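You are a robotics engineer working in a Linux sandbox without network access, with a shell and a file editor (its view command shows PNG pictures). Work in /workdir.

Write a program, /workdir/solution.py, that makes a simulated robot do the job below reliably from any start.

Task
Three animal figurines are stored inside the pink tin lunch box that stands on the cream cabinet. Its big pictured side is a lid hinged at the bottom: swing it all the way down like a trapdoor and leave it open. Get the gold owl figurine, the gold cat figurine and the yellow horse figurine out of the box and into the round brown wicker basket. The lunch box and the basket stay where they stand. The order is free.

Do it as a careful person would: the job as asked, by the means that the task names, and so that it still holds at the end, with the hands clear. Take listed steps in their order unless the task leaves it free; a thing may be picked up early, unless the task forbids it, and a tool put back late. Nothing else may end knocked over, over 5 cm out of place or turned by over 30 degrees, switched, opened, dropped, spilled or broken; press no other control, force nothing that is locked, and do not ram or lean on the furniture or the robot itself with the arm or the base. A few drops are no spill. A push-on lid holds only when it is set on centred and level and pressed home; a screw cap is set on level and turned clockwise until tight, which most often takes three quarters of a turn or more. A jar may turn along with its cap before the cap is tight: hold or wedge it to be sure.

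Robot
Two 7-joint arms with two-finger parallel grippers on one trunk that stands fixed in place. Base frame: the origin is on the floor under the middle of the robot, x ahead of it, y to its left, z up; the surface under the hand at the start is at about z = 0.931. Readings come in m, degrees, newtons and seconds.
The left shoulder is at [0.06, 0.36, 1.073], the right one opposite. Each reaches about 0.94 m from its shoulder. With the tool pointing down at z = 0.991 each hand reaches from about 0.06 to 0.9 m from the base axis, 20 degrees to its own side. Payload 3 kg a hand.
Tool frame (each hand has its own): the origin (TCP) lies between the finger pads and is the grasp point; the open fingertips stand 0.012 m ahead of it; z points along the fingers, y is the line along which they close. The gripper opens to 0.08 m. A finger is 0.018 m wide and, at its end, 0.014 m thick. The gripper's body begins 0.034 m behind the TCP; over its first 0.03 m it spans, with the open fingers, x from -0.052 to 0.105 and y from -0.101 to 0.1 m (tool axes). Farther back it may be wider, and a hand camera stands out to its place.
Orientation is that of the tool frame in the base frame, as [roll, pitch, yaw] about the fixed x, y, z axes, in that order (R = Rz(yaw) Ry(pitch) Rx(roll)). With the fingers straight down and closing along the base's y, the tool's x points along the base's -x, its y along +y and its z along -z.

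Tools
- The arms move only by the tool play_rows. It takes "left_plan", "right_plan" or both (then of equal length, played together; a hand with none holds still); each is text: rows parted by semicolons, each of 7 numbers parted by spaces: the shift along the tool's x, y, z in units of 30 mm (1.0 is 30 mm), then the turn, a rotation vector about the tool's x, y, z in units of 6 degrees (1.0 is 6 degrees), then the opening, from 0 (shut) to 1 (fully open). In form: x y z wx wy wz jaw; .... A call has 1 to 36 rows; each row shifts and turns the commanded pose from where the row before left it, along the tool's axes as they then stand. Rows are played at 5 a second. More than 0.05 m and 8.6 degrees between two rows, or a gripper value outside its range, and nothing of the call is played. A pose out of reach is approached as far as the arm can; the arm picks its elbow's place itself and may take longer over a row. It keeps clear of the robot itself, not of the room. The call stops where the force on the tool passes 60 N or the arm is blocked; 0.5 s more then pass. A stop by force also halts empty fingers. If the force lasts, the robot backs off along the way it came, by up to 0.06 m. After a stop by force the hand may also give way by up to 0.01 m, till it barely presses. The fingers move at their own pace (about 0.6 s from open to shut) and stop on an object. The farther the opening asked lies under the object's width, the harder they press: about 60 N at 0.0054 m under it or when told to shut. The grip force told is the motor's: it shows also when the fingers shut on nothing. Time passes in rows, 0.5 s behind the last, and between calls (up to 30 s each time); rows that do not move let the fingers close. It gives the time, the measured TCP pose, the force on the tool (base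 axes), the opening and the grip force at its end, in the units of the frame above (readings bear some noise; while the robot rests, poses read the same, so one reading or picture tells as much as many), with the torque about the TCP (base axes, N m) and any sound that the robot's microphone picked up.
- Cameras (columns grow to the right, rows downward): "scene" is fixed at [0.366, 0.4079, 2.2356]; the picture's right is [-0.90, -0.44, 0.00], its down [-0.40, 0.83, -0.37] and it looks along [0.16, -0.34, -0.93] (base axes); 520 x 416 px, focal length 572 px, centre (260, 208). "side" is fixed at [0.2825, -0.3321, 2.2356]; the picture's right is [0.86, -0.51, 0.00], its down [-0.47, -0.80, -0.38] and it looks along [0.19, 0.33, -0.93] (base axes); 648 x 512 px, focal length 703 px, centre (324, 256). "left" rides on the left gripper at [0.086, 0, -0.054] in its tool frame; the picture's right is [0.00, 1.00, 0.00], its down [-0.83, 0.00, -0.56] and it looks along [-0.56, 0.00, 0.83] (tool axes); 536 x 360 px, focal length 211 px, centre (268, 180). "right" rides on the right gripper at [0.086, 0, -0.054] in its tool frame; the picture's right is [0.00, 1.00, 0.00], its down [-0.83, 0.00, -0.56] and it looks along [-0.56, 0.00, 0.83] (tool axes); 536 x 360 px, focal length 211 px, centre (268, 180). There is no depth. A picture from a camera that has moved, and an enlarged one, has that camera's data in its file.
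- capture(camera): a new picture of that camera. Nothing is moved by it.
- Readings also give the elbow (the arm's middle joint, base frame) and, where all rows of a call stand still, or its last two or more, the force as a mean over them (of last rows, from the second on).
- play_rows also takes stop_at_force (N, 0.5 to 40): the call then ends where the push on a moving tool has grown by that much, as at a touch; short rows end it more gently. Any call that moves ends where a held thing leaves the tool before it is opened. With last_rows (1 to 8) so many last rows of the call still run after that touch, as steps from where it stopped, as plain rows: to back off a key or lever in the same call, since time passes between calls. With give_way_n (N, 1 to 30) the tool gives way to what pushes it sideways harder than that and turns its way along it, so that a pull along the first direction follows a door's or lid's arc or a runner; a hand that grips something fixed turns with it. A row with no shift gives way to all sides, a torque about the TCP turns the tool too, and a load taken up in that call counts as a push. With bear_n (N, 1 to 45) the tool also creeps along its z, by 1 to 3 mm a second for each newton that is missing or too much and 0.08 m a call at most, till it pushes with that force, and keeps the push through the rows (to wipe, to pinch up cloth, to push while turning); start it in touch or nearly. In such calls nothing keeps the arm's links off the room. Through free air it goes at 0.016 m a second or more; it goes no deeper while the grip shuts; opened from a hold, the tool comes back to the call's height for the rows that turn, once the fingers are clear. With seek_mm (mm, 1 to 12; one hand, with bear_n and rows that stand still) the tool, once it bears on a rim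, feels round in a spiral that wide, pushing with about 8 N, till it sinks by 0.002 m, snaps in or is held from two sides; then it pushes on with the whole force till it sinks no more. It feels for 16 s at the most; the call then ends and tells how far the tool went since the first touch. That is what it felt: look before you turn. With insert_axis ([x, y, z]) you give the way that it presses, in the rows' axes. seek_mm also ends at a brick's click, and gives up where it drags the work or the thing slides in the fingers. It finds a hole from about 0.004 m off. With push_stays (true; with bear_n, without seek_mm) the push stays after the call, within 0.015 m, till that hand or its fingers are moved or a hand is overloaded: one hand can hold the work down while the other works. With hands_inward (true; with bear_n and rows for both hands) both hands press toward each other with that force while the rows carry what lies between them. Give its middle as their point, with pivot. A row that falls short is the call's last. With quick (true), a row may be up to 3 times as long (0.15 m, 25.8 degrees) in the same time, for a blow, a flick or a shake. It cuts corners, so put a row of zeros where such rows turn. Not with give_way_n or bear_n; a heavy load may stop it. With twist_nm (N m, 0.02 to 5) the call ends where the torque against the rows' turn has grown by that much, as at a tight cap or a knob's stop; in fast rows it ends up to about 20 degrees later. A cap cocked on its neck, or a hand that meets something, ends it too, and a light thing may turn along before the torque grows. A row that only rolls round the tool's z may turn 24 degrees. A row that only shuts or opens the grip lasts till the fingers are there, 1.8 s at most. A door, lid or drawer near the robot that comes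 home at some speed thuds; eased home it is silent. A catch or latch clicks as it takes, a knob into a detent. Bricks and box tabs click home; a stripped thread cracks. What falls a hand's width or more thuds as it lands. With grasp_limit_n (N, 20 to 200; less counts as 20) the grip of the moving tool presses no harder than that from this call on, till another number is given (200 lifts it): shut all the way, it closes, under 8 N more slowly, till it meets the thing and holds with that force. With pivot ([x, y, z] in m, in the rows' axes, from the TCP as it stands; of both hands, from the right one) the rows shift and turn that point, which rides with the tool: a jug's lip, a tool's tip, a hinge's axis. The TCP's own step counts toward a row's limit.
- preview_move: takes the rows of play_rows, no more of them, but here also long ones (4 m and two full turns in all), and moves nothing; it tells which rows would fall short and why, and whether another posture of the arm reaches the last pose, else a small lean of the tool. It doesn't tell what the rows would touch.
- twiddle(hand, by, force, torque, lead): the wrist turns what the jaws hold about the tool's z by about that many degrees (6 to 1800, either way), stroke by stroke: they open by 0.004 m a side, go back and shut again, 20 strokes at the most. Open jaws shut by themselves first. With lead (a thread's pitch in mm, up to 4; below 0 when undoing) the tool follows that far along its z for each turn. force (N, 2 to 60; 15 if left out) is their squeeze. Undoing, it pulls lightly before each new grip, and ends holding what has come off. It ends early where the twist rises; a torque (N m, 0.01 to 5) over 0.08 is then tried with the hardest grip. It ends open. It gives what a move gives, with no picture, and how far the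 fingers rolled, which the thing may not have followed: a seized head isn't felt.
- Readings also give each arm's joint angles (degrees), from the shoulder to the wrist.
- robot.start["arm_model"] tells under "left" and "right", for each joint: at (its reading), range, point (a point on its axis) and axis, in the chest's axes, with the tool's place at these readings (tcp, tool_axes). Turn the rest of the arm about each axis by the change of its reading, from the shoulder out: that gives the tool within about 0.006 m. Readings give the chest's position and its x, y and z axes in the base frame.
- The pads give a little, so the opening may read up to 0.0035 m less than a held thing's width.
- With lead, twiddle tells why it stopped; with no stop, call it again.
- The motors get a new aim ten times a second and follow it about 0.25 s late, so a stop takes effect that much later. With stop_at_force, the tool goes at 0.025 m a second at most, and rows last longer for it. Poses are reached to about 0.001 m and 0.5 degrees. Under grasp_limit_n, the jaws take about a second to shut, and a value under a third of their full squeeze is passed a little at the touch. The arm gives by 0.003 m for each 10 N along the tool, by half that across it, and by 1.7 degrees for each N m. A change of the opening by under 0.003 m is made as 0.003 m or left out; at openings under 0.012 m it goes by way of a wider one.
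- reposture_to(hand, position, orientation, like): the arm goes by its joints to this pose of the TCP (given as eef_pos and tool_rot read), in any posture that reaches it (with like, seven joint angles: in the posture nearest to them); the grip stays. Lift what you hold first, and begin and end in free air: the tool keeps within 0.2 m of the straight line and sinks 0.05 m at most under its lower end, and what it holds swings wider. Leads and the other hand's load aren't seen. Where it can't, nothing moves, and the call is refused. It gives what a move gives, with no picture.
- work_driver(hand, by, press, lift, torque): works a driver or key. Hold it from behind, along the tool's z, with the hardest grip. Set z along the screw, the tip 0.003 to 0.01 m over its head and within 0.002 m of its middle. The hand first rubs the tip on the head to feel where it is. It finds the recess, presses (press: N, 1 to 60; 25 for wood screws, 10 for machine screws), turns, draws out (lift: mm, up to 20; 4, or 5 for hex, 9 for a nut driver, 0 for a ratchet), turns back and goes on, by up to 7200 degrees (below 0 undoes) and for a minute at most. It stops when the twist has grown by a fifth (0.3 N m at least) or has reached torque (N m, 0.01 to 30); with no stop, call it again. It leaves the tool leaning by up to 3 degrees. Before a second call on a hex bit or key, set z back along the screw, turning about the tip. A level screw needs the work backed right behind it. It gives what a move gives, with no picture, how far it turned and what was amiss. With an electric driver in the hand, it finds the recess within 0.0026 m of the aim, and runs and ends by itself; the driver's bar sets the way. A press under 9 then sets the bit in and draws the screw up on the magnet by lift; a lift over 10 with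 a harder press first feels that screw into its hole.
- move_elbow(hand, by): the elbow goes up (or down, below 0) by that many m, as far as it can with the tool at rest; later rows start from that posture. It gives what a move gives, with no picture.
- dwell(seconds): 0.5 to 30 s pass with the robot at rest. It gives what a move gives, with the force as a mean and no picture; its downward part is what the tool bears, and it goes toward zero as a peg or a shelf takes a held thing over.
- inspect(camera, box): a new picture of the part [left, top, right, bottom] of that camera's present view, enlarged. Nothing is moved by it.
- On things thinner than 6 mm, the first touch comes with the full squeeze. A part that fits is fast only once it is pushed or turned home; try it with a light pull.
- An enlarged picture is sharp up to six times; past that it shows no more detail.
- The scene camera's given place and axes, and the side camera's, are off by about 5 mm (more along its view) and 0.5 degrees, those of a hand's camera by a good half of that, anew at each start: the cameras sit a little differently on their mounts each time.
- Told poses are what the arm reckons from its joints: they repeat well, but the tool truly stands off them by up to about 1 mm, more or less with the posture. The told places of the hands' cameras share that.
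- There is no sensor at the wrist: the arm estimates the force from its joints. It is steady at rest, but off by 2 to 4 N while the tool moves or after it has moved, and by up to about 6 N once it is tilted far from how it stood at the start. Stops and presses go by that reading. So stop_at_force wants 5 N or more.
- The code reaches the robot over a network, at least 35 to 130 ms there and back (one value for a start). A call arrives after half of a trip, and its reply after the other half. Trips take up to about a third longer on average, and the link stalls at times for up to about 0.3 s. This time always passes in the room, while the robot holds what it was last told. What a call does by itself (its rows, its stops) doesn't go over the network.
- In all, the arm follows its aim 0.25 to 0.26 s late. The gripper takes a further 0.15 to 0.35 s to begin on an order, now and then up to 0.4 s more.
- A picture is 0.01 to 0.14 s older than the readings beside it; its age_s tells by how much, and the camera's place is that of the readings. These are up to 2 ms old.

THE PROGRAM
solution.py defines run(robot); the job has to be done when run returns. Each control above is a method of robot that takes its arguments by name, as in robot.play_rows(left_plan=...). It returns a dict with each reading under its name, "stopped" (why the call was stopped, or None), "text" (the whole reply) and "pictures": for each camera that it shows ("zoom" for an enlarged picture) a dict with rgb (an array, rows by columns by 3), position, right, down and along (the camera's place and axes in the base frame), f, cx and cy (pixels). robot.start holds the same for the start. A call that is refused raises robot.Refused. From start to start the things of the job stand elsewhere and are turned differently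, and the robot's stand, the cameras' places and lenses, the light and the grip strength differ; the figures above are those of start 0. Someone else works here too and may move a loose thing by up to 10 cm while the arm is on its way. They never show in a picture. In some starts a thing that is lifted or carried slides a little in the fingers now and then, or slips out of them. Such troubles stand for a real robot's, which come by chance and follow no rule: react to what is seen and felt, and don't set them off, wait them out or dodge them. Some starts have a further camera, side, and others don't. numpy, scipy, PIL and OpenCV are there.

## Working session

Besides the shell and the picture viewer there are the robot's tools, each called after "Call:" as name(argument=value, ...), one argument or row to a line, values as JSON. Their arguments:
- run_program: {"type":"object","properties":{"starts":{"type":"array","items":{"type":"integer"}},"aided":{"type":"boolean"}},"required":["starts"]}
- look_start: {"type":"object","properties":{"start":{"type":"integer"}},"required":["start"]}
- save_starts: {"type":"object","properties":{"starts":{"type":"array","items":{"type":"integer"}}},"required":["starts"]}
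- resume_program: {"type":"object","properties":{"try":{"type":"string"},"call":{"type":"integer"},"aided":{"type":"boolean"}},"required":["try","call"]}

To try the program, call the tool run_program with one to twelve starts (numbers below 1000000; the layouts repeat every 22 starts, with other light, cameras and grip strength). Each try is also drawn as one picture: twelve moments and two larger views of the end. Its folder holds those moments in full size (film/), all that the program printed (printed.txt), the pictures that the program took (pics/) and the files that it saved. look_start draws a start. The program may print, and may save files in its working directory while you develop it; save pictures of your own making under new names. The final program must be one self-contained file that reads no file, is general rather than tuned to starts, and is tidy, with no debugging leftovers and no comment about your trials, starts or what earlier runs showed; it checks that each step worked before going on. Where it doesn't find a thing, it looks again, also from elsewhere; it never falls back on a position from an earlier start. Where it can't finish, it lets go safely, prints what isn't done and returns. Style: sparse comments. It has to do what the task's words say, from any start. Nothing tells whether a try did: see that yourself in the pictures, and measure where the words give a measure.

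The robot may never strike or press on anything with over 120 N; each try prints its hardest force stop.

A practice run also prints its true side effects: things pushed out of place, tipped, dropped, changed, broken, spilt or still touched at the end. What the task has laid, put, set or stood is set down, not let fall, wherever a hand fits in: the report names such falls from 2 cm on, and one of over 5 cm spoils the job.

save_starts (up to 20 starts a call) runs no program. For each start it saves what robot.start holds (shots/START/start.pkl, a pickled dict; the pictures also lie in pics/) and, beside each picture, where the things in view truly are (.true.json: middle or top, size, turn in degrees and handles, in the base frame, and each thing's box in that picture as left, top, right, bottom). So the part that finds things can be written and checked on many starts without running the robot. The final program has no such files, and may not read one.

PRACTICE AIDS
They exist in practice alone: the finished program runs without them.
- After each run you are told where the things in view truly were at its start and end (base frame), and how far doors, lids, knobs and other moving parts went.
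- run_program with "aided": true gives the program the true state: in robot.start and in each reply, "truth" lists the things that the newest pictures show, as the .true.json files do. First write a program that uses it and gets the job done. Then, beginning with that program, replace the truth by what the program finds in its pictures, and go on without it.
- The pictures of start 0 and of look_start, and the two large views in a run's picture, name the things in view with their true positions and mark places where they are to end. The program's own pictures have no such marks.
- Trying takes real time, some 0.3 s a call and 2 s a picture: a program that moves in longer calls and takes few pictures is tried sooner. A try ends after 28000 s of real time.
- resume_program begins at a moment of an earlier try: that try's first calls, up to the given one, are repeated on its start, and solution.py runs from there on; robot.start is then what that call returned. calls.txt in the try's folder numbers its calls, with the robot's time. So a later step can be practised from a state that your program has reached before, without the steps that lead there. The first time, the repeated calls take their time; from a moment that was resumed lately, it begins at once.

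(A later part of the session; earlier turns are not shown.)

Call:
run_program(
  starts=[144,145,146,147,148,149,150,151,152,153,154,155],
)

```text
start 144: the program ran to its end; ended at 426 s after 266 calls; force stops 0; side effects: none; picture: runs/040_start144/film.png
truly, at the start (base frame, m): lunch box lid middle [0.762, 0.084, 1.022], turned to 7.0 degrees (shut 0.0, open 90.0); owl figurine middle [0.801, 0.146, 0.976], turned -94.0 degrees; wicker basket middle [0.855, -0.146, 0.982], turned -13.0 degrees; horse figurine middle [0.805, 0.081, 0.972], turned -94.0 degrees; cat figurine middle [0.793, 0.017, 0.979], turned -94.0 degrees; compact disc case middle [0.621, 0.557, 1.293], turned -91.0 degrees; paperback book middle [0.595, 0.482, 1.063], turned -4.0 degrees; paperback book middle [0.601, 0.505, 1.063], turned -4.0 degrees; paperback book middle [0.601, 0.528, 1.063], turned -4.0 degrees; paperback book middle [0.596, 0.551, 1.063], turned -4.0 degrees; paperback book middle [0.601, 0.576, 1.063], turned -4.0 degrees; paperback book middle [0.601, 0.599, 1.063], turned -4.0 degrees
truly, at the end (base frame, m): lunch box lid middle [0.687, 0.088, 0.939], turned to 88.2 degrees (shut 0.0, open 90.0); owl figurine middle [0.876, -0.135, 0.952], turned 28.0 degrees; wicker basket middle [0.852, -0.147, 0.982], turned -11.0 degrees; horse figurine middle [0.818, -0.146, 0.974], turned -89.0 degrees; cat figurine middle [0.857, -0.171, 0.981], turned -85.0 degrees; paperback book middle [0.595, 0.482, 1.063], turned -4.0 degrees; paperback book middle [0.601, 0.505, 1.063], turned -4.0 degrees; compact disc case middle [0.621, 0.557, 1.293], turned -91.0 degrees; paperback book middle [0.601, 0.528, 1.063], turned -4.0 degrees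; paperback book middle [0.596, 0.551, 1.063], turned -4.0 degrees; paperback book middle [0.601, 0.576, 1.063], turned -4.0 degrees; paperback book middle [0.601, 0.599, 1.063], turned -4.0 degrees; paperback book middle [0.605, 0.624, 1.063], turned -4.0 degrees; paperback book middle [0.608, 0.647, 1.063], turned -4.0 degrees
truly, parts that move: lunch box lid turns from 0 (shut) to 90 (open) degrees: 7 at the start, 7 to 88.2 on the way, 88.2 at the end
events: ['#193 carry owl: stopped in row 5 (right hand): the held thing left the tool; the comma'] cpu 94

start 145: the program ran to its end; ended at 541 s after 334 calls; force stops 0; side effects: none; picture: runs/040_start145/film.png
truly, at the start (base frame, m): lunch box lid middle [0.664, 0.254, 1.024], turned to 7.0 degrees (shut 0.0, open 90.0); owl figurine middle [0.691, 0.322, 0.979], turned -84.0 degrees; wicker basket middle [0.614, -0.055, 0.982], turned 62.0 degrees; horse figurine middle [0.706, 0.258, 0.976], turned -84.0 degrees; cat figurine middle [0.707, 0.193, 0.983], turned -84.0 degrees; compact disc case middle [0.481, 0.665, 1.305], turned -85.0 degrees; compact disc case middle [0.481, 0.665, 1.295], turned -81.0 degrees; compact disc case middle [0.481, 0.665, 1.285], turned -85.0 degrees; paperback book middle [0.468, 0.587, 1.065], turned 6.0 degrees; paperback book middle [0.47, 0.61, 1.065], turned 6.0 degrees; paperback book middle [0.467, 0.633, 1.065], turned 6.0 degrees; lunch box middle [0.719, 0.26, 1.037], turned -84.0 degrees; paperback book middle [0.458, 0.655, 1.065], turned 6.0 degrees; paperback book middle [0.459, 0.681, 1.065], turned 6.0 degrees
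truly, at the end (base frame, m): lunch box lid middle [0.59, 0.245, 0.942], turned to 88.2 degrees (shut 0.0, open 90.0); owl figurine middle [0.575, -0.053, 0.973], turned -173.0 degrees; wicker basket middle [0.61, -0.057, 0.982], turned 62.0 degrees; horse figurine middle [0.615, -0.097, 0.977], turned -65.0 degrees; cat figurine middle [0.613, -0.034, 0.961], turned -99.0 degrees; paperback book middle [0.468, 0.587, 1.065], turned 6.0 degrees; paperback book middle [0.47, 0.61, 1.065], turned 6.0 degrees; compact disc case middle [0.481, 0.665, 1.285], turned -85.0 degrees; compact disc case middle [0.481, 0.665, 1.295], turned -81.0 degrees; compact disc case middle [0.481, 0.665, 1.305], turned -85.0 degrees; paperback book middle [0.467, 0.633, 1.065], turned 6.0 degrees; paperback book middle [0.458, 0.655, 1.065], turned 6.0 degrees; paperback book middle [0.459, 0.681, 1.065], turned 6.0 degrees; paperback book middle [0.454, 0.703, 1.065], turned 6.0 degrees; paperback book middle [0.454, 0.729, 1.065], turned 6.0 degrees; paperback book middle [0.453, 0.752, 1.065], turned 6.0 degrees
truly, parts that move: lunch box lid turns from 0 (shut) to 90 (open) degrees: 7 at the start, 7 to 88.2 on the way, 88.2 at the end
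events: ['#139 carry cat: stopped in row 5 (left hand): the held thing left the tool; the comman', '#253 carry owl: something is in the way where the figurine should stand'] cpu 146

start 146: the program ran to its end; ended at 396 s after 277 calls; force stops 0; side effects: none; picture: runs/040_start146/film.png
truly, at the start (base frame, m): lunch box lid middle [0.767, 0.081, 1.014], turned to 7.0 degrees (shut 0.0, open 90.0); owl figurine middle [0.808, 0.143, 0.97], turned -95.0 degrees; wicker basket middle [0.583, -0.144, 0.972], turned 159.0 degrees; horse figurine middle [0.81, 0.077, 0.966], turned -95.0 degrees; cat figurine middle [0.798, 0.013, 0.973], turned -95.0 degrees; paperback book middle [0.606, 0.42, 1.056], turned -5.0 degrees; paperback book middle [0.613, 0.443, 1.056], turned -5.0 degrees; paperback book middle [0.614, 0.466, 1.056], turned -5.0 degrees; paperback book middle [0.61, 0.49, 1.056], turned -5.0 degrees; paperback book middle [0.616, 0.514, 1.056], turned -5.0 degrees; paperback book middle [0.616, 0.538, 1.056], turned -5.0 degrees; paperback book middle [0.621, 0.562, 1.056], turned -5.0 degrees; paperback book middle [0.625, 0.585, 1.056], turned -5.0 degrees
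truly, at the end (base frame, m): lunch box lid middle [0.693, 0.088, 0.931], turned to 88.2 degrees (shut 0.0, open 90.0); owl figurine middle [0.585, -0.113, 0.972], turned -117.0 degrees; wicker basket middle [0.582, -0.145, 0.972], turned 160.0 degrees; horse figurine middle [0.545, -0.143, 0.968], turned -95.0 degrees; cat figurine middle [0.596, -0.166, 0.975], turned -95.0 degrees; paperback book middle [0.606, 0.42, 1.056], turned -5.0 degrees; paperback book middle [0.613, 0.443, 1.056], turned -5.0 degrees; paperback book middle [0.61, 0.49, 1.056], turned -5.0 degrees; paperback book middle [0.614, 0.466, 1.056], turned -5.0 degrees; paperback book middle [0.616, 0.514, 1.056], turned -5.0 degrees; paperback book middle [0.616, 0.538, 1.056], turned -5.0 degrees; paperback book middle [0.621, 0.562, 1.056], turned -5.0 degrees; paperback book middle [0.625, 0.585, 1.056], turned -5.0 degrees
truly, parts that move: lunch box lid turns from 0 (shut) to 90 (open) degrees: 7 at the start, 7 to 88.2 on the way, 88.2 at the end
events: ["#81 line_up horse: the horse isn't where it was", 'refused'] cpu 86

start 147: the program ran to its end; ended at 349 s after 229 calls; force stops 0; side effects: none; picture: runs/040_start147/film.png
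truly, at the start (base frame, m): lunch box lid middle [0.617, 0.129, 1.016], turned to 7.0 degrees (shut 0.0, open 90.0); owl figurine middle [0.651, 0.194, 0.97], turned -90.0 degrees; wicker basket middle [0.547, -0.125, 0.975], turned 159.0 degrees; horse figurine middle [0.66, 0.129, 0.966], turned -90.0 degrees; cat figurine middle [0.652, 0.064, 0.973], turned -90.0 degrees; paperback book middle [0.584, 0.482, 1.053], turned 0.0 degrees; paperback book middle [0.588, 0.505, 1.053], turned 0.0 degrees; paperback book middle [0.587, 0.528, 1.053], turned 0.0 degrees; paperback book middle [0.581, 0.552, 1.053], turned 0.0 degrees; paperback book middle [0.584, 0.577, 1.053], turned 0.0 degrees; lunch box middle [0.673, 0.129, 1.029], turned -90.0 degrees; paperback book middle [0.582, 0.6, 1.053], turned 0.0 degrees; paperback book middle [0.585, 0.625, 1.053], turned 0.0 degrees
truly, at the end (base frame, m): lunch box lid middle [0.541, 0.129, 0.932], turned to 88.2 degrees (shut 0.0, open 90.0); owl figurine middle [0.543, -0.157, 0.972], turned -109.0 degrees; wicker basket middle [0.547, -0.125, 0.975], turned 159.0 degrees; horse figurine middle [0.57, -0.125, 0.968], turned -92.0 degrees; cat figurine middle [0.539, -0.089, 0.975], turned -129.0 degrees; paperback book middle [0.584, 0.482, 1.053], turned 0.0 degrees; paperback book middle [0.588, 0.505, 1.053], turned 0.0 degrees; paperback book middle [0.587, 0.528, 1.053], turned 0.0 degrees; paperback book middle [0.581, 0.552, 1.053], turned 0.0 degrees; paperback book middle [0.584, 0.577, 1.053], turned 0.0 degrees; paperback book middle [0.582, 0.6, 1.053], turned 0.0 degrees; paperback book middle [0.585, 0.625, 1.053], turned 0.0 degrees; paperback book middle [0.586, 0.648, 1.053], turned 0.0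 degrees
truly, parts that move: lunch box lid turns from 0 (shut) to 90 (open) degrees: 7 at the start, 7 to 88.2 on the way, 88.2 at the end
events: [] cpu 52

start 148: the program ran to its end; ended at 318 s after 210 calls; force stops 0; side effects: none; picture: runs/040_start148/film.png
truly, at the start (base frame, m): lunch box lid middle [0.652, 0.126, 1.015], turned to 7.0 degrees (shut 0.0, open 90.0); owl figurine middle [0.687, 0.19, 0.971], turned -90.0 degrees; wicker basket middle [0.653, -0.167, 0.974], turned 17.0 degrees; horse figurine middle [0.695, 0.125, 0.967], turned -90.0 degrees; cat figurine middle [0.687, 0.06, 0.974], turned -90.0 degrees; lunch box middle [0.707, 0.125, 1.028], turned -90.0 degrees; paperback book middle [0.564, 0.597, 1.055], turned 0.0 degrees; paperback book middle [0.566, 0.622, 1.055], turned 0.0 degrees
truly, at the end (base frame, m): lunch box lid middle [0.578, 0.126, 0.933], turned to 88.2 degrees (shut 0.0, open 90.0); owl figurine middle [0.646, -0.199, 0.972], turned -90.0 degrees; wicker basket middle [0.654, -0.163, 0.974], turned 16.0 degrees; horse figurine middle [0.678, -0.164, 0.969], turned -93.0 degrees; cat figurine middle [0.645, -0.13, 0.976], turned -113.0 degrees; paperback book middle [0.564, 0.597, 1.055], turned 0.0 degrees; paperback book middle [0.566, 0.622, 1.055], turned 0.0 degrees; paperback book middle [0.568, 0.645, 1.055], turned 0.0 degrees
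truly, parts that move: lunch box lid turns from 0 (shut) to 90 (open) degrees: 7 at the start, 7 to 88.2 on the way, 88.2 at the end
events: [] cpu 48

start 149: the program ran to its end; ended at 471 s after 300 calls; force stops 0; side effects: none; picture: runs/040_start149/film.png
truly, at the start (base frame, m): lunch box lid middle [0.771, 0.131, 1.024], turned to 7.0 degrees (shut 0.0, open 90.0); owl figurine middle [0.803, 0.197, 0.979], turned -89.0 degrees; wicker basket middle [0.806, -0.117, 0.986], turned 44.0 degrees; horse figurine middle [0.812, 0.132, 0.975], turned -89.0 degrees; cat figurine middle [0.806, 0.067, 0.982], turned -89.0 degrees; paperback book middle [0.567, 0.611, 1.068], turned 1.0 degrees; paperback book middle [0.57, 0.636, 1.068], turned 1.0 degrees; paperback book middle [0.567, 0.659, 1.068], turned 1.0 degrees
truly, at the end (base frame, m): lunch box lid middle [0.703, 0.13, 0.943], turned to 88.2 degrees (shut 0.0, open 90.0); owl figurine middle [0.812, -0.148, 0.981], turned -146.0 degrees; wicker basket middle [0.806, -0.118, 0.986], turned 44.0 degrees; horse figurine middle [0.769, -0.118, 0.977], turned -90.0 degrees; cat figurine middle [0.821, -0.093, 0.984], turned -65.0 degrees; paperback book middle [0.567, 0.611, 1.068], turned 1.0 degrees; paperback book middle [0.57, 0.636, 1.068], turned 1.0 degrees; paperback book middle [0.567, 0.659, 1.068], turned 1.0 degrees; paperback book middle [0.569, 0.684, 1.068], turned 1.0 degrees
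truly, parts that move: lunch box lid turns from 0 (shut) to 90 (open) degrees: 7 at the start, 7 to 88.2 on the way, 88.2 at the end
events: ['#127 plan_transfer : the cat is hard to get at', "#219 line_up cat: the cat isn't where it was"] cpu 110

start 150: the program ran to its end; ended at 326 s after 233 calls; force stops 0; side effects: none; picture: runs/040_start150/film.png
truly, at the start (base frame, m): lunch box lid middle [0.688, 0.279, 1.009], turned to 7.0 degrees (shut 0.0, open 90.0); owl figurine middle [0.719, 0.345, 0.967], turned -88.0 degrees; wicker basket middle [0.625, -0.097, 0.971], turned 177.0 degrees; horse figurine middle [0.729, 0.28, 0.963], turned -88.0 degrees; cat figurine middle [0.726, 0.215, 0.97], turned -88.0 degrees; paperback book middle [0.483, 0.552, 1.053], turned 2.0 degrees; paperback book middle [0.487, 0.575, 1.053], turned 2.0 degrees; paperback book middle [0.484, 0.598, 1.053], turned 2.0 degrees; paperback book middle [0.478, 0.621, 1.053], turned 2.0 degrees; paperback book middle [0.48, 0.647, 1.053], turned 2.0 degrees
truly, at the end (base frame, m): lunch box lid middle [0.615, 0.274, 0.928], turned to 88.2 degrees (shut 0.0, open 90.0); owl figurine middle [0.649, -0.119, 0.969], turned -107.0 degrees; wicker basket middle [0.625, -0.097, 0.971], turned 177.0 degrees; horse figurine middle [0.634, -0.07, 0.965], turned -90.0 degrees; cat figurine middle [0.592, -0.11, 0.972], turned -66.0 degrees; paperback book middle [0.483, 0.552, 1.053], turned 2.0 degrees; paperback book middle [0.487, 0.575, 1.053], turned 2.0 degrees; paperback book middle [0.484, 0.598, 1.053], turned 2.0 degrees; paperback book middle [0.478, 0.621, 1.053], turned 2.0 degrees; paperback book middle [0.48, 0.647, 1.053], turned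 2.0 degrees; paperback book middle [0.477, 0.67, 1.053], turned 2.0 degrees; paperback book middle [0.478, 0.695, 1.053], turned 2.0 degrees; paperback book middle [0.479, 0.718, 1.053], turned 2.0 degrees
truly, parts that move: lunch box lid turns from 0 (shut) to 90 (open) degrees: 7 at the start, 7 to 88.2 on the way, 88.2 at the end
events: ['refused'] cpu 59

start 151: the program ran to its end; ended at 604 s after 400 calls; force stops 0; side effects: none; picture: runs/040_start151/film.png
truly, at the start (base frame, m): lunch box lid middle [0.757, -0.328, 1.021], turned to 7.0 degrees (shut 0.0, open 90.0); owl figurine middle [0.824, -0.298, 0.977], turned -128.0 degrees; wicker basket middle [0.461, -0.486, 0.982], turned -142.0 degrees; horse figurine middle [0.79, -0.353, 0.973], turned -128.0 degrees; cat figurine middle [0.745, -0.4, 0.98], turned -128.0 degrees
truly, at the end (base frame, m): lunch box lid middle [0.699, -0.283, 0.939], turned to 88.2 degrees (shut 0.0, open 90.0); owl figurine middle [0.48, -0.444, 0.979], turned -72.0 degrees; wicker basket middle [0.462, -0.473, 0.982], turned -142.0 degrees; horse figurine middle [0.456, -0.496, 0.947], turned 65.0 degrees; cat figurine middle [0.431, -0.457, 0.982], turned 65.0 degrees
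truly, parts that move: lunch box lid turns from 0 (shut) to 90 (open) degrees: 7 at the start, 7 to 88.2 on the way, 88.2 at the end
events: ['#63 carry horse: stopped in row 7 (right hand): the held thing left the tool; the comma', '#104 carry horse: stopped in row 5 (right hand): the held thing left the tool; the comma', '#173 carry horse: stopped in row 6 (right hand): the held thing left the tool; the comma', '#231 carry cat: stopped in row 5 (right hand): the held thing left the tool; the comma', '#337 carry owl: stopped in row 4 (right hand): the held thing left the tool; the comma'] cpu 201

start 152: the program ran to its end; ended at 391 s after 261 calls; force stops 0; side effects: none; picture: runs/040_start152/film.png
truly, at the start (base frame, m): lunch box lid middle [0.652, 0.189, 1.021], turned to 7.1 degrees (shut 0.0, open 90.0); owl figurine middle [0.686, 0.254, 0.977], turned -90.0 degrees; wicker basket middle [0.667, -0.104, 0.98], turned -36.0 degrees; horse figurine middle [0.694, 0.189, 0.974], turned -90.0 degrees; cat figurine middle [0.688, 0.124, 0.981], turned -90.0 degrees; lunch box middle [0.706, 0.189, 1.034], turned -90.0 degrees; paperback book middle [0.5, 0.587, 1.062], turned 0.0 degrees; paperback book middle [0.494, 0.61, 1.062], turned 0.0 degrees; paperback book middle [0.498, 0.635, 1.062], turned 0.0 degrees; paperback book middle [0.496, 0.659, 1.062], turned 0.0 degrees
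truly, at the end (base frame, m): lunch box lid middle [0.579, 0.188, 0.94], turned to 88.2 degrees (shut 0.0, open 90.0); owl figurine middle [0.655, -0.139, 0.979], turned -109.0 degrees; wicker basket middle [0.665, -0.104, 0.98], turned -36.0 degrees; horse figurine middle [0.694, -0.102, 0.975], turned -86.0 degrees; cat figurine middle [0.626, -0.092, 0.982], turned -89.0 degrees; paperback book middle [0.5, 0.587, 1.062], turned 0.0 degrees; paperback book middle [0.494, 0.61, 1.062], turned 0.0 degrees; paperback book middle [0.498, 0.635, 1.062], turned 0.0 degrees; paperback book middle [0.496, 0.659, 1.062], turned 0.0 degrees
truly, parts that move: lunch box lid turns from 0 (shut) to 90 (open) degrees: 7.1 at the start, 7.1 to 88.2 on the way, 88.2 at the end
events: ['#195 carry owl: stopped in row 5 (right hand): the held thing left the tool; the comma'] cpu 87

start 153: the program ran to its end; ended at 321 s after 221 calls; force stops 0; side effects: none; picture: runs/040_start153/film.png
truly, at the start (base frame, m): lunch box lid middle [0.712, 0.062, 1.01], turned to 7.0 degrees (shut 0.0, open 90.0); owl figurine middle [0.75, 0.124, 0.969], turned -95.0 degrees; wicker basket middle [0.561, -0.226, 0.971], turned -168.0 degrees; horse figurine middle [0.753, 0.059, 0.965], turned -95.0 degrees; cat figurine middle [0.742, -0.005, 0.972], turned -95.0 degrees; lunch box middle [0.766, 0.058, 1.022], turned -95.0 degrees
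truly, at the end (base frame, m): lunch box lid middle [0.641, 0.069, 0.93], turned to 88.2 degrees (shut 0.0, open 90.0); owl figurine middle [0.526, -0.218, 0.971], turned -94.0 degrees; wicker basket middle [0.557, -0.23, 0.971], turned -165.0 degrees; horse figurine middle [0.586, -0.226, 0.967], turned -91.0 degrees; cat figurine middle [0.55, -0.261, 0.974], turned -73.0 degrees
truly, parts that move: lunch box lid turns from 0 (shut) to 90 (open) degrees: 7 at the start, 7 to 88.2 on the way, 88.2 at the end
events: [] cpu 55

start 154: the program ran to its end; ended at 404 s after 272 calls; force stops 0; side effects: none; picture: runs/040_start154/film.png
truly, at the start (base frame, m): lunch box lid middle [0.722, 0.187, 1.021], turned to 7.0 degrees (shut 0.0, open 90.0); owl figurine middle [0.759, 0.251, 0.976], turned -92.0 degrees; wicker basket middle [0.591, -0.178, 0.978], turned 177.0 degrees; horse figurine middle [0.765, 0.186, 0.972], turned -92.0 degrees; cat figurine middle [0.756, 0.121, 0.979], turned -92.0 degrees; paperback book middle [0.538, 0.475, 1.064], turned -2.0 degrees; paperback book middle [0.544, 0.498, 1.064], turned -2.0 degrees; paperback book middle [0.543, 0.521, 1.064], turned -2.0 degrees; paperback book middle [0.538, 0.544, 1.064], turned -2.0 degrees; paperback book middle [0.542, 0.569, 1.064], turned -2.0 degrees; paperback book middle [0.541, 0.592, 1.064], turned -2.0 degrees; paperback book middle [0.544, 0.617, 1.064], turned -2.0 degrees; paperback book middle [0.546, 0.64, 1.064], turned -2.0 degrees
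truly, at the end (base frame, m): lunch box lid middle [0.648, 0.189, 0.938], turned to 88.2 degrees (shut 0.0, open 90.0); owl figurine middle [0.563, -0.189, 0.978], turned -111.0 degrees; wicker basket middle [0.591, -0.178, 0.978], turned 177.0 degrees; horse figurine middle [0.601, -0.152, 0.974], turned -92.0 degrees; cat figurine middle [0.605, -0.206, 0.981], turned -92.0 degrees; paperback book middle [0.538, 0.475, 1.064], turned -2.0 degrees; paperback book middle [0.544, 0.498, 1.064], turned -2.0 degrees; paperback book middle [0.543, 0.521, 1.064], turned -2.0 degrees; paperback book middle [0.538, 0.544, 1.064], turned -2.0 degrees; paperback book middle [0.542, 0.569, 1.064], turned -2.0 degrees; paperback book middle [0.541, 0.592, 1.064], turned -2.0 degrees; paperback book middle [0.544, 0.617, 1.064], turned -2.0 degrees; paperback book middle [0.546, 0.64, 1.064], turned -2.0 degrees
truly, parts that move: lunch box lid turns from 0 (shut) to 90 (open) degrees: 7 at the start, 7 to 88.2 on the way, 88.2 at the end
events: ["#87 line_up horse: the horse isn't where it was"] cpu 92

start 155: the program ran to its end; ended at 347 s after 236 calls; force stops 0; side effects: none; picture: runs/040_start155/film.png
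truly, at the start (base frame, m): lunch box lid middle [0.695, 0.133, 1.018], turned to 7.0 degrees (shut 0.0, open 90.0); owl figurine middle [0.737, 0.194, 0.971], turned -96.0 degrees; wicker basket middle [0.615, -0.194, 0.975], turned 30.0 degrees; horse figurine middle [0.738, 0.128, 0.968], turned -96.0 degrees; cat figurine middle [0.723, 0.064, 0.974], turned -96.0 degrees; compact disc case middle [0.632, 0.572, 1.297], turned -98.0 degrees; compact disc case middle [0.632, 0.572, 1.287], turned -93.0 degrees; compact disc case middle [0.632, 0.572, 1.277], turned -98.0 degrees; paperback book middle [0.602, 0.498, 1.06], turned -6.0 degrees; paperback book middle [0.609, 0.521, 1.06], turned -6.0 degrees; paperback book middle [0.61, 0.544, 1.06], turned -6.0 degrees; paperback book middle [0.607, 0.567, 1.06], turned -6.0 degrees; lunch box middle [0.75, 0.127, 1.031], turned -96.0 degrees; paperback book middle [0.613, 0.592, 1.06], turned -6.0 degrees
truly, at the end (base frame, m): lunch box lid middle [0.62, 0.141, 0.934], turned to 88.2 degrees (shut 0.0, open 90.0); owl figurine middle [0.619, -0.162, 0.973], turned -97.0 degrees; wicker basket middle [0.613, -0.195, 0.975], turned 31.0 degrees; horse figurine middle [0.574, -0.194, 0.969], turned -96.0 degrees; cat figurine middle [0.627, -0.225, 0.976], turned -96.0 degrees; paperback book middle [0.602, 0.498, 1.06], turned -6.0 degrees; paperback book middle [0.609, 0.521, 1.06], turned -6.0 degrees; compact disc case middle [0.632, 0.572, 1.277], turned -98.0 degrees; compact disc case middle [0.632, 0.572, 1.287], turned -93.0 degrees; compact disc case middle [0.632, 0.572, 1.297], turned -98.0 degrees; paperback book middle [0.61, 0.544, 1.06], turned -6.0 degrees; paperback book middle [0.607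, 0.567, 1.06], turned -6.0 degrees; paperback book middle [0.613, 0.592, 1.06], turned -6.0 degrees; paperback book middle [0.614, 0.615, 1.06], turned -6.0 degrees
truly, parts that move: lunch box lid turns from 0 (shut) to 90 (open) degrees: 7 at the start, 7 to 88.2 on the way, 88.2 at the end
events: [] cpu 63
```

View /workdir/runs/040_start145/film.png

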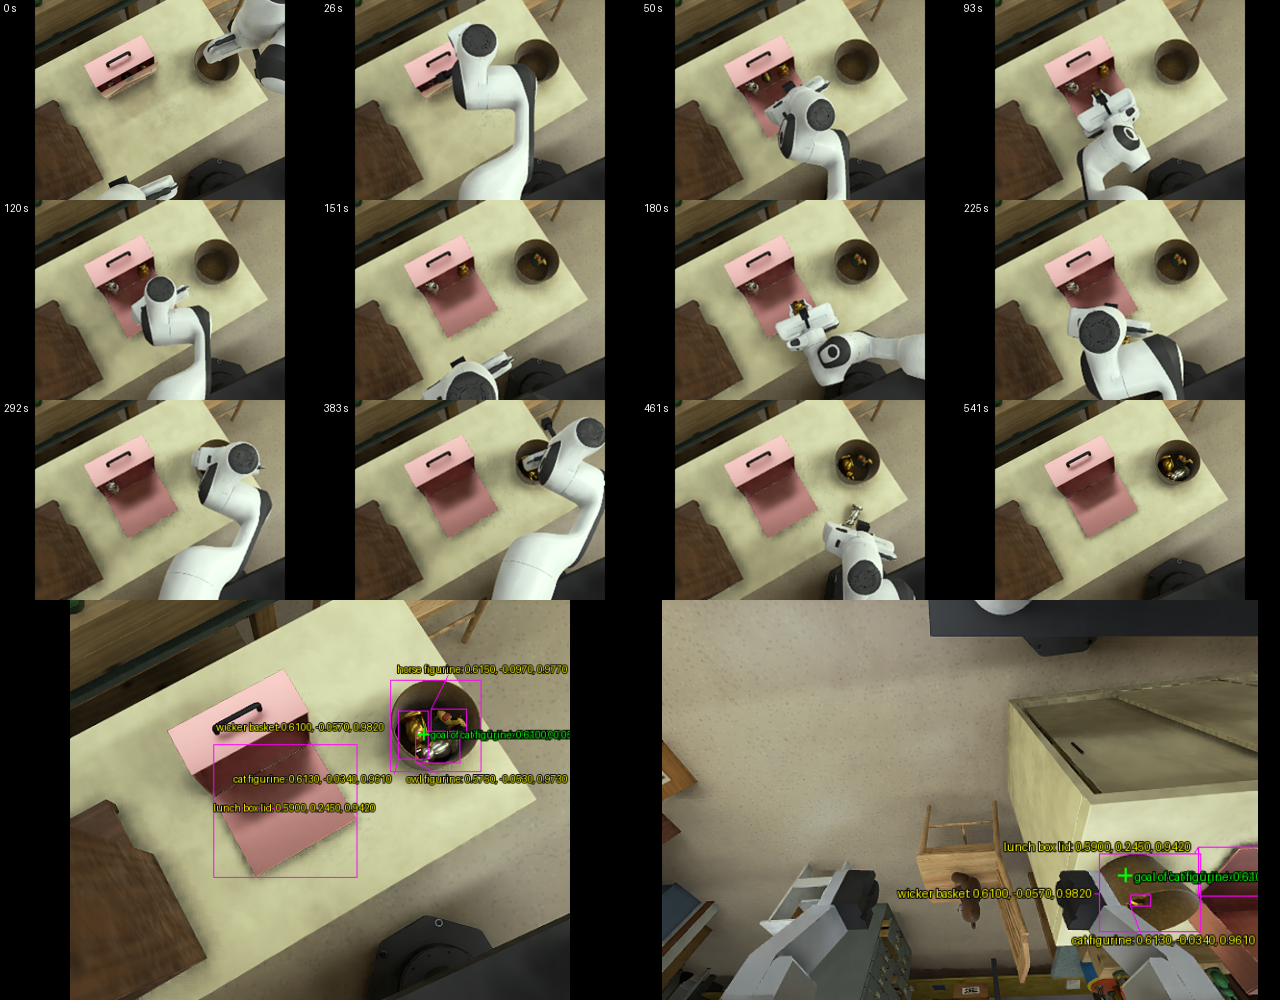

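View /workdir/runs/040_start151/film.png

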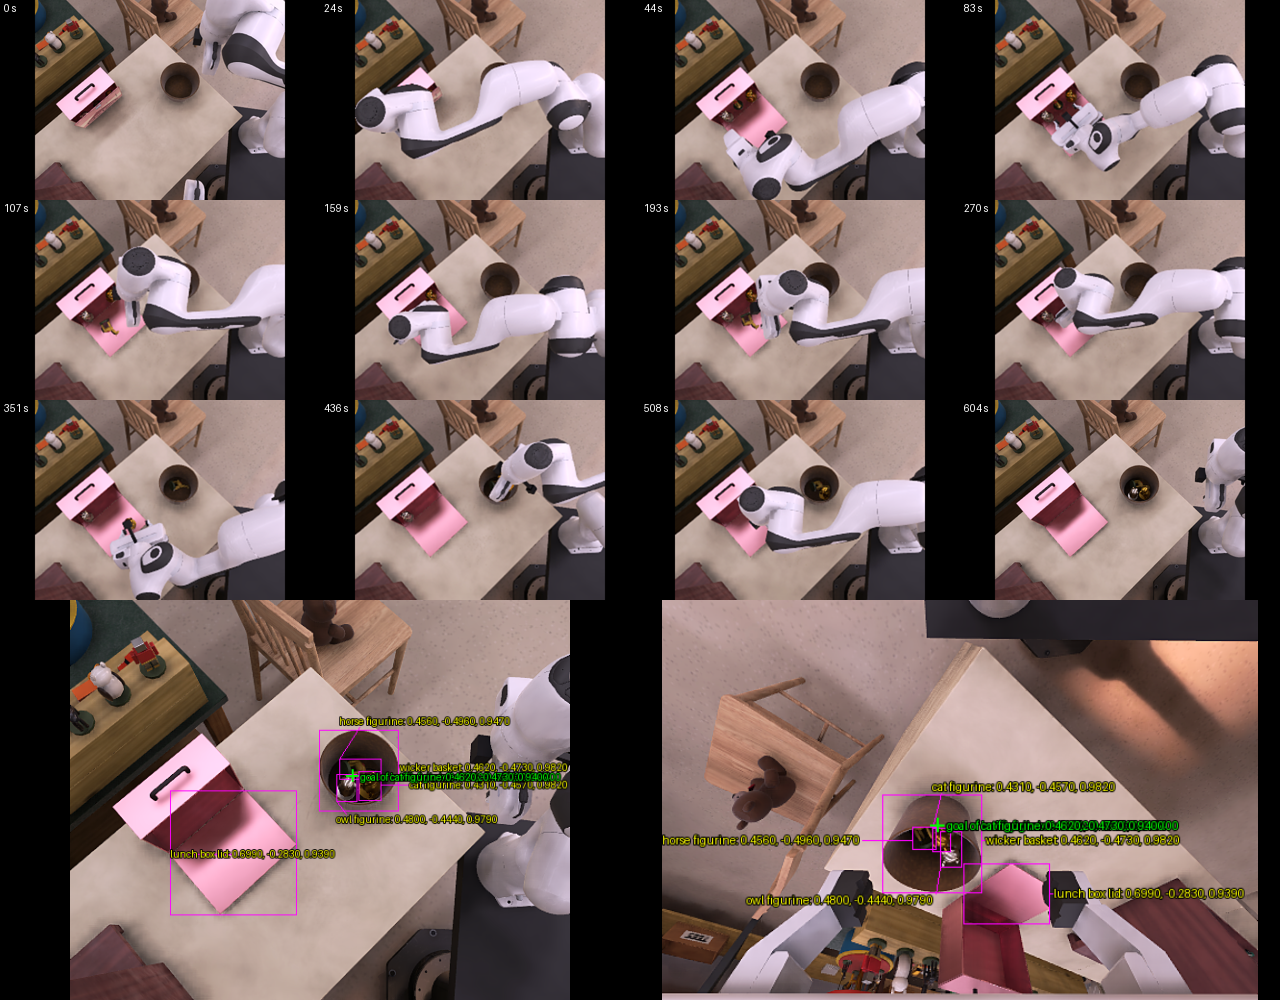

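```bash
cd /workdir && cat dev/p6_sight.py
```

```text
# ---------------------------------------------------------------- pictures

CAMERAS = ("scene", "side", *HANDS)
MERIT = attrgetter("merit")
WIDE, NARROW = (0.025, 0.018, 0.012, 0.008), (0.008, 0.005, 0.003, 0.002)
MEDIUM = (0.012, *NARROW)
TO_TONES = np.array([[1 / 3, 1 / 3, 1 / 3], [1, -1, 0], [0, -1, 1]], np.float32).T


def ramp(value, no, yes):
    """Runs from -1 at no to 1 at yes."""
    return np.clip(2 * (value - no) / (yes - no) - 1, -1, 1)


def sample(image, pixels):
    spots = np.clip(pixels, -99, 9999).astype(np.float32).reshape(len(pixels), -1, 2)
    return cv2.remap(image, spots, None, cv2.INTER_LINEAR).reshape(pixels.shape[:-1] + image.shape[2:])


def lattice(frame, xs, ys):
    return to_world(frame, np.stack(np.meshgrid(xs, ys, 0.0, indexing="ij"), -1)[:, :, 0])


def camera_frame(picture):
    return aim(picture["position"], np.array(picture["along"]), np.array(picture["right"]))


class View:
    """A picture as tones: the logarithms of brightness, red over green and blue over green."""

    def __init__(self, camera, picture, robot_balls):
        self.index = CAMERAS.index(camera)
        self.told = camera_frame(picture)
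        self.frame = self.told
        self.focal, self.centre = picture["f"], np.array([picture["cx"], picture["cy"]]) - 0.5
        rgb = cv2.GaussianBlur(np.asarray(picture["rgb"], np.float32), (0, 0), 0.8)
        self.glare = (rgb.max(-1) > 250).astype(np.float32)
        self.tones, self.plain = np.log(rgb + 12) @ TO_TONES, (rgb + 12) @ TO_TONES
        away = robot_balls[:, :3] - self.eye
        cover = np.sqrt(excess(norm(away) ** 2, robot_balls[:, 3] ** 2))
        free = (self.rays(4) @ away.T < cover).all(-1)
        self.free = cv2.resize(free.astype(np.float32), rgb.shape[1::-1], interpolation=cv2.INTER_NEAREST)

    @property
    def eye(self):
        return self.frame[:3, 3]

    def corrected(self, offset):
        return self.told @ pose(offset[:3], turn(offset[3:], 1))

    def rays(self, step):
        rows, columns = self.tones.shape[:2]
        pixels = np.stack(np.meshgrid(np.arange(0, columns, step), np.arange(0, rows, step)), -1) + (step - 1) / 2
        flat = (pixels - self.centre) / self.focal
        return unit(np.dstack([flat, np.ones(flat.shape[:2])])) @ self.frame[:3, :3].T

    def project(self, points, frame=None):
        local = to_local(self.frame if frame is None else frame, points)
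        return self.centre + self.focal * local[..., :2] / np.maximum(local[..., 2:], 1e-4)

    def pixels_per_metre(self, points):
        return self.focal / np.maximum(to_local(self.frame, points)[..., 2], 0.02)

    def commonest_tone(self, points):
        """The commonest of the brighter tones at the points; None if few of them are in sight."""
        pixels = self.project(points.reshape(-1, 3))
        tones = sample(self.tones, pixels)[sample(self.free * (1 - self.glare), pixels) > 0.99]
        if len(tones) < 40:
            return None
        tones = tones[tones[:, 0] > np.percentile(tones[:, 0], 95) - 0.4]
        tones = tones[::1 + len(tones) // 400]
        alike = norm((tones[:, None] - tones) / (0.25, 0.03, 0.03)) < 1
        return tones[alike[alike.sum(1).argmax()]].mean(0)

    def find_edges(self, strokes, span):
        """Looks across each stroke for an edge. Gives the normals, the distances in pixels, and which had one."""
        ends = self.project(strokes)
        along = unit(ends[:, 1] - ends[:, 0])
        normals = along[:, ::-1] * (1, -1)
        reach = np.maximum(span * self.pixels_per_metre(strokes[:, 0]), 3)[:, None]
        share = np.linspace(-1, 1, 49)
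        spots = (ends[:, None, :1] + (reach * share)[..., None, None] * normals[:, None, None]
                 + np.linspace(-3, 3, 4)[:, None] * along[:, None, None])
        step = (np.maximum(reach / 24, 1) * normals)[:, None, None]
        ahead, behind = sample(self.plain, spots + step).mean(2), sample(self.plain, spots - step).mean(2)
        contrast = norm((ahead - behind) * (1, 2, 2)) / ahead[..., :1].mean(1).clip(12)
        peaks = (contrast == ndimage.maximum_filter1d(contrast, 3, axis=1)) & (np.abs(share) < 1) & (contrast > 0.05)
        merit = peaks * contrast / (contrast + 0.2) * np.exp(-share ** 2)
        return normals, reach[:, 0] * share[merit.argmax(1)], peaks.any(1)


def visible_strokes(thing, view, room):
    strokes, shown = thing.outline(view.eye)
    pixels = view.project(strokes[:, 0])
    inside = (pixels > 4).all(1) & (pixels < np.array(view.free.shape[::-1]) - 5).all(1)
    shown = np.flatnonzero(shown & inside & (sample(view.free, pixels) > 0.99))
    return shown[room.shows(view.eye, strokes[shown, 0])]


def in_sight(figure, views, room):
    others = room.without(figure.name)
    return all(len(visible_strokes(figure, view, others)) > 0.4 * figure.outline(view.eye)[1].sum() for view in views)


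@dataclass
class Fit:
    """A thing with its covariance. If the cameras' offsets are found with it, they follow it in the covariance."""
    thing: object
    covariance: np.ndarray
    offsets: np.ndarray = None
    share: float = 0.0  # of the visible outline that met an edge
    count: int = 0

    @property
    def merit(self):
        return self.share * self.count / (self.count + 20)


def edge_equations(prior, change, view, room, span):
    """For each visible stroke: how it moves with the unknowns, its distance to an edge, its scale, if it has one."""
    def slopes(places):
        return ((np.array(places) - view.project(strokes[:, 0])) * normals).sum(-1).T / 1e-5

    own = len(change) - (0 if prior.offsets is None else prior.offsets.size)
    slot = slice(own + 6 * view.index, own + 6 * view.index + 6)
    if prior.offsets is not None:
        view.frame = view.corrected(prior.offsets[view.index] + change[slot])
    thing = prior.thing.changed(change[:own])
    shown = visible_strokes(thing, view, room.with_thing(thing))
    jacobian = np.zeros((len(shown), len(change)))
    if not len(shown):
        return jacobian, [], [], np.zeros(0, bool)
    strokes = thing.outline(view.eye)[0][shown]
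    normals, distances, found = view.find_edges(strokes, span)
    jacobian[:, :own] = slopes([view.project(prior.thing.changed(change[:own] + step).outline(view.eye)[0][shown, 0])
                                for step in 1e-5 * np.eye(own)])
    if prior.offsets is not None:
        offset = prior.offsets[view.index] + change[slot]
        jacobian[:, slot] = slopes([view.project(strokes[:, 0], view.corrected(offset + step))
                                    for step in 1e-5 * np.eye(6)])
    return jacobian, distances, view.pixels_per_metre(strokes[:, 0]), found


def fit_edges(prior, views, room, spans, change=None):
    """Draws the outline onto the edges in the views: an iterated Kalman update with a narrowing search."""
    change = np.zeros(len(prior.covariance)) if change is None else change
    for span in spans:
        columns = zip(*(edge_equations(prior, change, view, room, span) for view in views))
        jacobian, distances, scales, found = map(np.concatenate, columns)
        if len(found) < 15:
            return replace(prior, share=0.0, count=0)
        targets = distances + jacobian @ change
        for width in (0.8, 0.5, 0.3, 0.25):
            misses = targets - jacobian @ change
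            weights = found * (1 + (misses / (width * np.maximum(span * scales, 3))) ** 2) ** -2
            weights /= 1 + ((0.001 + 0.1 * span) * scales) ** 2
            information = np.linalg.inv(prior.covariance) + jacobian.T * weights @ jacobian
            change = np.linalg.solve(information, jacobian.T * weights @ targets)
    offsets = None if prior.offsets is None else prior.offsets + change[-prior.offsets.size:].reshape(-1, 6)
    share = (found & (np.abs(misses) < 0.7 + 0.0005 * scales)).mean()
    return Fit(prior.thing.changed(change), np.linalg.inv(information), offsets, share, len(found))


def best_fit(prior, views, room, spans, tries, enough=0.85):
    """Fits from several first guesses, till one is good."""
    draws = np.random.default_rng(3).multivariate_normal(np.zeros(len(prior.covariance)), prior.covariance, tries - 1)
    best = fit_edges(prior, views, room, spans)
    for change in 0.7 * draws:
        if best.share > enough or not best.count:
            break
        best = max(best, fit_edges(prior, views, room, spans, change), key=MERIT)
    return best


def refit(thing, play, views, room):
    """Fits a thing where it was, or near by if that is clearly better."""
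    fit = fit_edges(Fit(thing, play / 100), views, room, NARROW[2:]) if views else Fit(thing, play)
    if fit.count > 25 and fit.share < 0.88:
        moved = best_fit(Fit(thing, play), views, room, NARROW, 8, 0.9)
        if moved.share > fit.share + 0.08 and moved.count > 0.8 * fit.count:
            return moved
    return fit


def spread(*sigmas):
    return np.diag(np.hstack(sigmas) ** 2)


def pink(view):
    light, red, blue = cv2.split(view.tones)
    return np.minimum(ramp(0.5 * red + blue + 0.12 * np.minimum(light, 0), 0.02, 0.1),
                      ramp(light + red, -0.9, -0.5))


def brown(view):
    light, red, blue = cv2.split(view.tones)
    return np.minimum.reduce([ramp(light, -0.45, -0.75), ramp(red, -0.05, 0.08), ramp(red + blue, 0.65, 0.45)])


def votes(views, maps, points):
    """What the views' maps say of the points, summed; a view that doesn't show a point says nothing."""
    return sum(sample(shade * view.free, view.project(points)) for view, shade in zip(views, maps))


def summits(scores, count):
    tops = np.flatnonzero(scores == ndimage.maximum_filter(scores, 7))
    return zip(*np.unravel_index(tops[np.argsort(-scores.flat[tops])[:count]], scores.shape))


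def guess_box(views, room):
    """The place where a block of the box's size, and the lid if it is down, look pink from all sides."""
    def pinkness(yaw, height, layer):
        lid = Box.LID * bool(last and last.angle > 45 and height < 0.02)
        gaps = block_distance(patch @ turn(UP, yaw), (-depth - lid, -Box.HALF, -1), (depth, Box.HALF, 1))
        return cv2.filter2D(layer, -1, 1 + ramp(gaps, 0.005, -0.005))

    floor = lattice(pose(room.table * UP), np.arange(0.2, 1.2, 0.01), np.arange(-0.8, 0.8, 0.01))
    maps, last, depth = [pink(view) for view in views], room.box, (Box.BACK + 0.01) / 2
    layers = [(height, votes(views, maps, floor + height * UP)) for height in (0.01, 0.05, 0.13, 0.17)]
    patch = lattice(np.eye(4), *[np.arange(-25, 26) * 0.01] * 2)
    yaws = [yaw for yaw in range(-70, 71, 5) if not last or heading(yaw) @ last.frame[:3, 0] > 0.85]
    scores = np.array([sum(pinkness(yaw, *layer) for layer in layers) for yaw in yaws])
    if last:
        scores[:, norm(floor - last.point(depth, 0, 0)) > 0.16] = scores.min()
    k, i, j = next(summits(scores, 1))
    frame = pose(floor[i, j] + Box.HINGE * UP - depth * heading(yaws[k]), turn(UP, yaws[k]))
    return replace(last, frame=frame) if last else Box(frame, 1.0, 8)


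def guess_baskets(views, room):
    """Places on the top where a tub of the basket's size looks brown from all sides, and what is round it doesn't."""
    floor = lattice(pose(room.table * UP), np.arange(0.1, 1.2, 0.01), np.arange(-0.9, 0.9, 0.01))
    maps = [brown(view) for view in views]
    column = sum(votes(views, maps, floor + height * UP) for height in (0.04, 0.07, 0.095))
    radius = norm(lattice(np.eye(4), *[np.arange(-12, 13) * 0.01] * 2))
    inner, outer = radius < 0.075, (radius > 0.085) & (radius < 0.125)
    scores = cv2.filter2D(column, -1, inner / inner.sum() - 0.8 * outer / outer.sum())
    scores[(room.inland(floor) < 0) | (room.shelf_distance(floor) < 0.04) | (room.box.distance(floor) < 0.04)] = -99
    return [Basket(floor[i, j], 0.081, 0.097) for i, j in summits(scores, 3)]


def find_shelf(views, frame):
    """The near corner of the dark shelf beside the box, as a frame that is square with the box's."""
    floor = lattice(frame, np.arange(-0.6, 0.2, 0.005), np.arange(0.08, 0.55, 0.005))
    seen = np.array([votes([view], [ramp(view.tones @ (1, -3, 0), -0.6, -1)], floor) for view in views])
    dark = np.where(seen.min(0) < 0, seen.min(0), seen.max(0))
    stamp = np.zeros((41, 41))
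    stamp[14:, 14:] = -1 / (27 ** 2 - 21 ** 2)
    stamp[20:, 20:] = 1 / 21 ** 2
    scores = cv2.filter2D(dark, -1, stamp, borderType=cv2.BORDER_CONSTANT)
    spot = next(summits(scores, 1))
    return pose(floor[spot], frame[:3, :3]) @ pose((-0.012, -0.006, 0)) if scores[spot] > 1 else None


def find_top(views, frame):
    """The front, back and right edges of the cabinet's top, in the box's frame."""
    steps = np.arange(-0.9, 0.6, 0.005)
    floor, profiles = lattice(frame, steps, steps), np.zeros((3, len(steps)))
    for view in views:
        pixels = view.project(floor)
        tones, free = sample(view.tones, pixels), (sample(view.free, pixels) > 0.99) & (steps < 0.2)
        cream = free & (norm(tones / (0.5, 0.1, 0.1)) < 1)
        for profile, (axis, way) in zip(profiles, ((0, -1), (0, 1), (1, -1))):
            step = np.minimum(norm((np.roll(tones, -2 * way, axis) - tones) * (1, 3, 3)), 0.15) ** 2
            inside = cream & np.roll(cream, 4 * way, axis)
            profile += (step * inside * np.roll(free, -2 * way, axis)).sum(1 - axis)
    beyond = [steps < -0.1, steps > Box.BACK - 0.01, steps < -0.2]
    return tuple(steps[np.argmax(profiles * beyond, 1)])


def clues(view, name, room, place):
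    """Per pixel: how much it looks like the figurine, and the direction of the edge there (as a doubled angle)."""
    size = view.free.shape[::-1]
    per_mm = view.pixels_per_metre(place) / 1000
    shrink = min(1.3 / per_mm, 1)
    tones = cv2.resize(view.tones, None, fx=shrink, fy=shrink, interpolation=cv2.INTER_AREA)
    per_mm *= shrink
    down, across = np.gradient(tones * np.float32((1, 1.5, 1.5)), axis=(0, 1))
    strength = (across ** 2 + down ** 2).sum(-1)
    edges = np.dstack([(across ** 2 - down ** 2).sum(-1), 2 * (across * down).sum(-1)]) / (strength[..., None] + 0.003)
    light, red, blue = cv2.split(tones)
    yellow = ramp(blue, -0.25, -0.5)
    green = np.minimum(ramp(red, 0, -0.1), ramp(light, -0.5, -0.8))
    if name == "owl":
        busy = np.uint8(np.clip(np.sqrt(strength) * per_mm * 2000, 0, 255))
        look = np.minimum(ramp(cv2.medianBlur(busy, 2 * int(3 + 4 * per_mm) + 1) / 2000, 0.025, 0.06), -yellow)
    else:
        look = yellow if name == "cat" else np.maximum(yellow, green)
    maps = cv2.resize(np.dstack([look, cv2.GaussianBlur(edges, (0, 0), per_mm)]).astype(np.float32), size)
    free = view.free.copy()
    for other in room.without(name).figures.values():
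        for ball in other.balls():
            radius = (ball[3] + 0.001) * view.pixels_per_metre(ball[:3])
            cv2.circle(free, view.project(ball[:3]).clip(-9999, 9999).astype(int), int(radius), 0, -1)
    return maps * free[..., None]


def likeness(figure, views, maps, shifts, room=None):
    """How well the figurine, at each of the shifts, agrees with the views."""
    total, count = np.zeros(len(shifts)), 0
    for view, seen in zip(views, maps):
        strokes, shown = figure.outline(view.eye)
        strokes = strokes[visible_strokes(figure, view, room) if room else shown]
        if len(strokes) < 20:
            continue
        ends = view.project(strokes)
        x, y = unit(ends[:, 1] - ends[:, 0]).T
        outward = np.column_stack([-y, x]) * np.maximum(0.0025 * view.pixels_per_metre(figure.middle), 2)
        pixels = view.project(strokes[:, 0] + shifts[:, None])
        on, inside, outside = (sample(seen, pixels + way * outward) for way in (0, -1, 1.5))
        core = sample(seen, view.project(figure.balls()[12:, :3] + shifts[:, None]))[..., 0].mean(1)
        total += (on[..., 1] * (y * y - x * x) - on[..., 2] * 2 * x * y
                  + 0.2 * (inside[..., 0] - outside[..., 0]) + 0.15 * core[:, None]).sum(1)
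        count += len(strokes)
    return total / (count + 15)


def stances(name, scale, upright):
    """The figurine standing or lying in all directions, on the level 0 and with its middle over the origin."""
    def laid(axes):
        figure = Figure(name, pose(np.zeros(3), axes), scale)
        balls = figure.balls()
        return figure.shifted((*-figure.middle[:2], (balls[:, 3] - balls[:, 2]).max()))

    def lying(roll):
        return min((laid(turn(EY, tilt) @ turn(UP, roll)) for tilt in range(70, 115, 3)), key=lambda f: f.middle[2])

    rolls = range(0, 360, 30 if name == "horse" else 90)
    return [laid(turn(UP, yaw) @ figure.frame[:3, :3])
            for figure in ([laid(np.eye(3))] if upright else map(lying, rolls)) for yaw in range(0, 360, 15)]


def best_shift(figure, views, maps, step):
    shifts = lattice(np.eye(4), *[np.arange(-6, 7) * step] * 2).reshape(-1, 3)
    scores = likeness(figure, views, maps, shifts)
    return scores.max(), figure.shifted(shifts[scores.argmax()])


def settled(figure, room):
    balls = figure.balls()
    return figure.shifted((room.level(balls[:, :3]) + balls[:, 3] - balls[:, 2]).max() * UP)


def tumble(guess, views, maps, room):
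    """Rolls and tilts a figurine at random, in ever smaller steps, and keeps each step that fits the views better."""
    random = np.random.default_rng(4)
    for step in np.geomspace(25, 4, 100):
        figure = settled(guess[1].changed([0, 0, 0, *random.normal(0, step, 3), 0]), room)
        guess = max(guess, best_shift(figure, views, maps, step / 10000), key=SCORE)
    return guess[1]


def variants(figure, views, maps):
    """The figurine at the sizes, heights and turns about its own axis that fit the views best."""
    tried = [Figure(figure.name, shifted(figure.frame @ pose(np.zeros(3), turn(UP, spin)), up * UP), scale)
             for scale, up, spin in product((0.96, 1, 1.04), (-0.002, 0, 0.002), range(0, 360, 15))]
    return sorted((best_shift(one, views, maps, 0.0012) for one in tried), key=SCORE)[-3:]


def refine_figure(figure, views, maps, room, play=0.006):
    """Fits the figurine to the edges near by. Returns its likeness and the figurine."""
    loose = 1 if figure.upright else 4
    covariance = spread(play, play, 0.0007 * loose, loose, loose, 15, 0.012)
    covariance[3:6, 3:6] += 200 * np.outer(figure.frame[:3, 2], figure.frame[:3, 2])
    figure = fit_edges(Fit(figure, covariance), views, room, (0.004, 0.003, 0.003, 0.002)).thing
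    return likeness(figure, views, maps, np.zeros((1, 3)), room.without(figure.name))[0], figure


def colour_heat(upright, views, maps, room, floor):
    """For each place on the floor, how much the space over it has the figurine's colour."""
    heat = 0
    for view, seen in zip(views, maps):
        shown = room.shows(view.eye, floor.reshape(-1, 3) + 0.025 * UP).reshape(floor.shape[:2])
        for height in (0.005, 0.025, 0.042, 0.06) if upright else (0.01, 0.02, 0.03):
            heat += np.maximum(sample(seen[..., 0], view.project(floor + height * UP)), -0.4) * shown
    return cv2.GaussianBlur(heat, (0, 0), 1.9)


def outline_heat(figures, views, maps, floor):
    """For each place on the floor, the best likeness of the figures when they are put there."""
    heat = np.zeros(floor.shape[:2])
    for tile in product([slice(first, first + 19) for first in range(0, len(floor), 19)], repeat=2):
        places = floor[tile].reshape(-1, 3)
        middle = places.mean(0)
        heat[tile].flat = np.max([likeness(f.shifted(middle), views, maps, places - middle) for f in figures], 0)
    return heat


def find_figure(last, views, room, around, radius):
    """Searches the surfaces round a place. Returns the best likeness and the figurine that has it."""
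    name, others = last.name, room.without(last.name)
    maps = [clues(view, name, room, around) for view in views]
    floor = lattice(pose(around), *[np.arange(-radius, radius, 0.004)] * 2)
    floor[..., 2] = room.level(floor)
    taken = (others.distance(floor + 0.025 * UP, floors=False) < 0.007) | (room.inland(floor) < -0.01)
    guesses, varied = [], []
    for upright in (True, False):
        figures = stances(name, last.scale, upright)
        # The owl mirrors what is round it and has no colour to go by.
        heat = (outline_heat(figures[:24:6 if upright else 1], views, maps, floor) if name == "owl" else
                colour_heat(upright, views, maps, others, floor))
        found = [best_shift(figure.shifted(floor[spot]), views, maps, 0.0035)
                 for spot, figure in product(summits(np.where(taken, -99, heat), 4), figures)]
        found = [best_shift(figure, views, maps, 0.002) for _, figure in sorted(found, key=SCORE)[-12:]]
        guesses += sorted(found, key=SCORE)[-3:]
        varied += variants(guesses[-1][1], views, maps)
    if norm(last.middle - around) < radius:
        guesses.append(best_shift(settled(last, room), views, maps, 0.002))
    score, best = max((refine_figure(figure, views, maps, room) for _, figure in guesses + varied), key=SCORE)
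    if score > 0.6 and best.upright:
        return score, best
    askew = max((refine_figure(tumble(guess, views, maps, room), views, maps, room) for guess in guesses[2:]),
                key=SCORE)
    return askew if askew[0] > score + 0.05 else (score, best)
```

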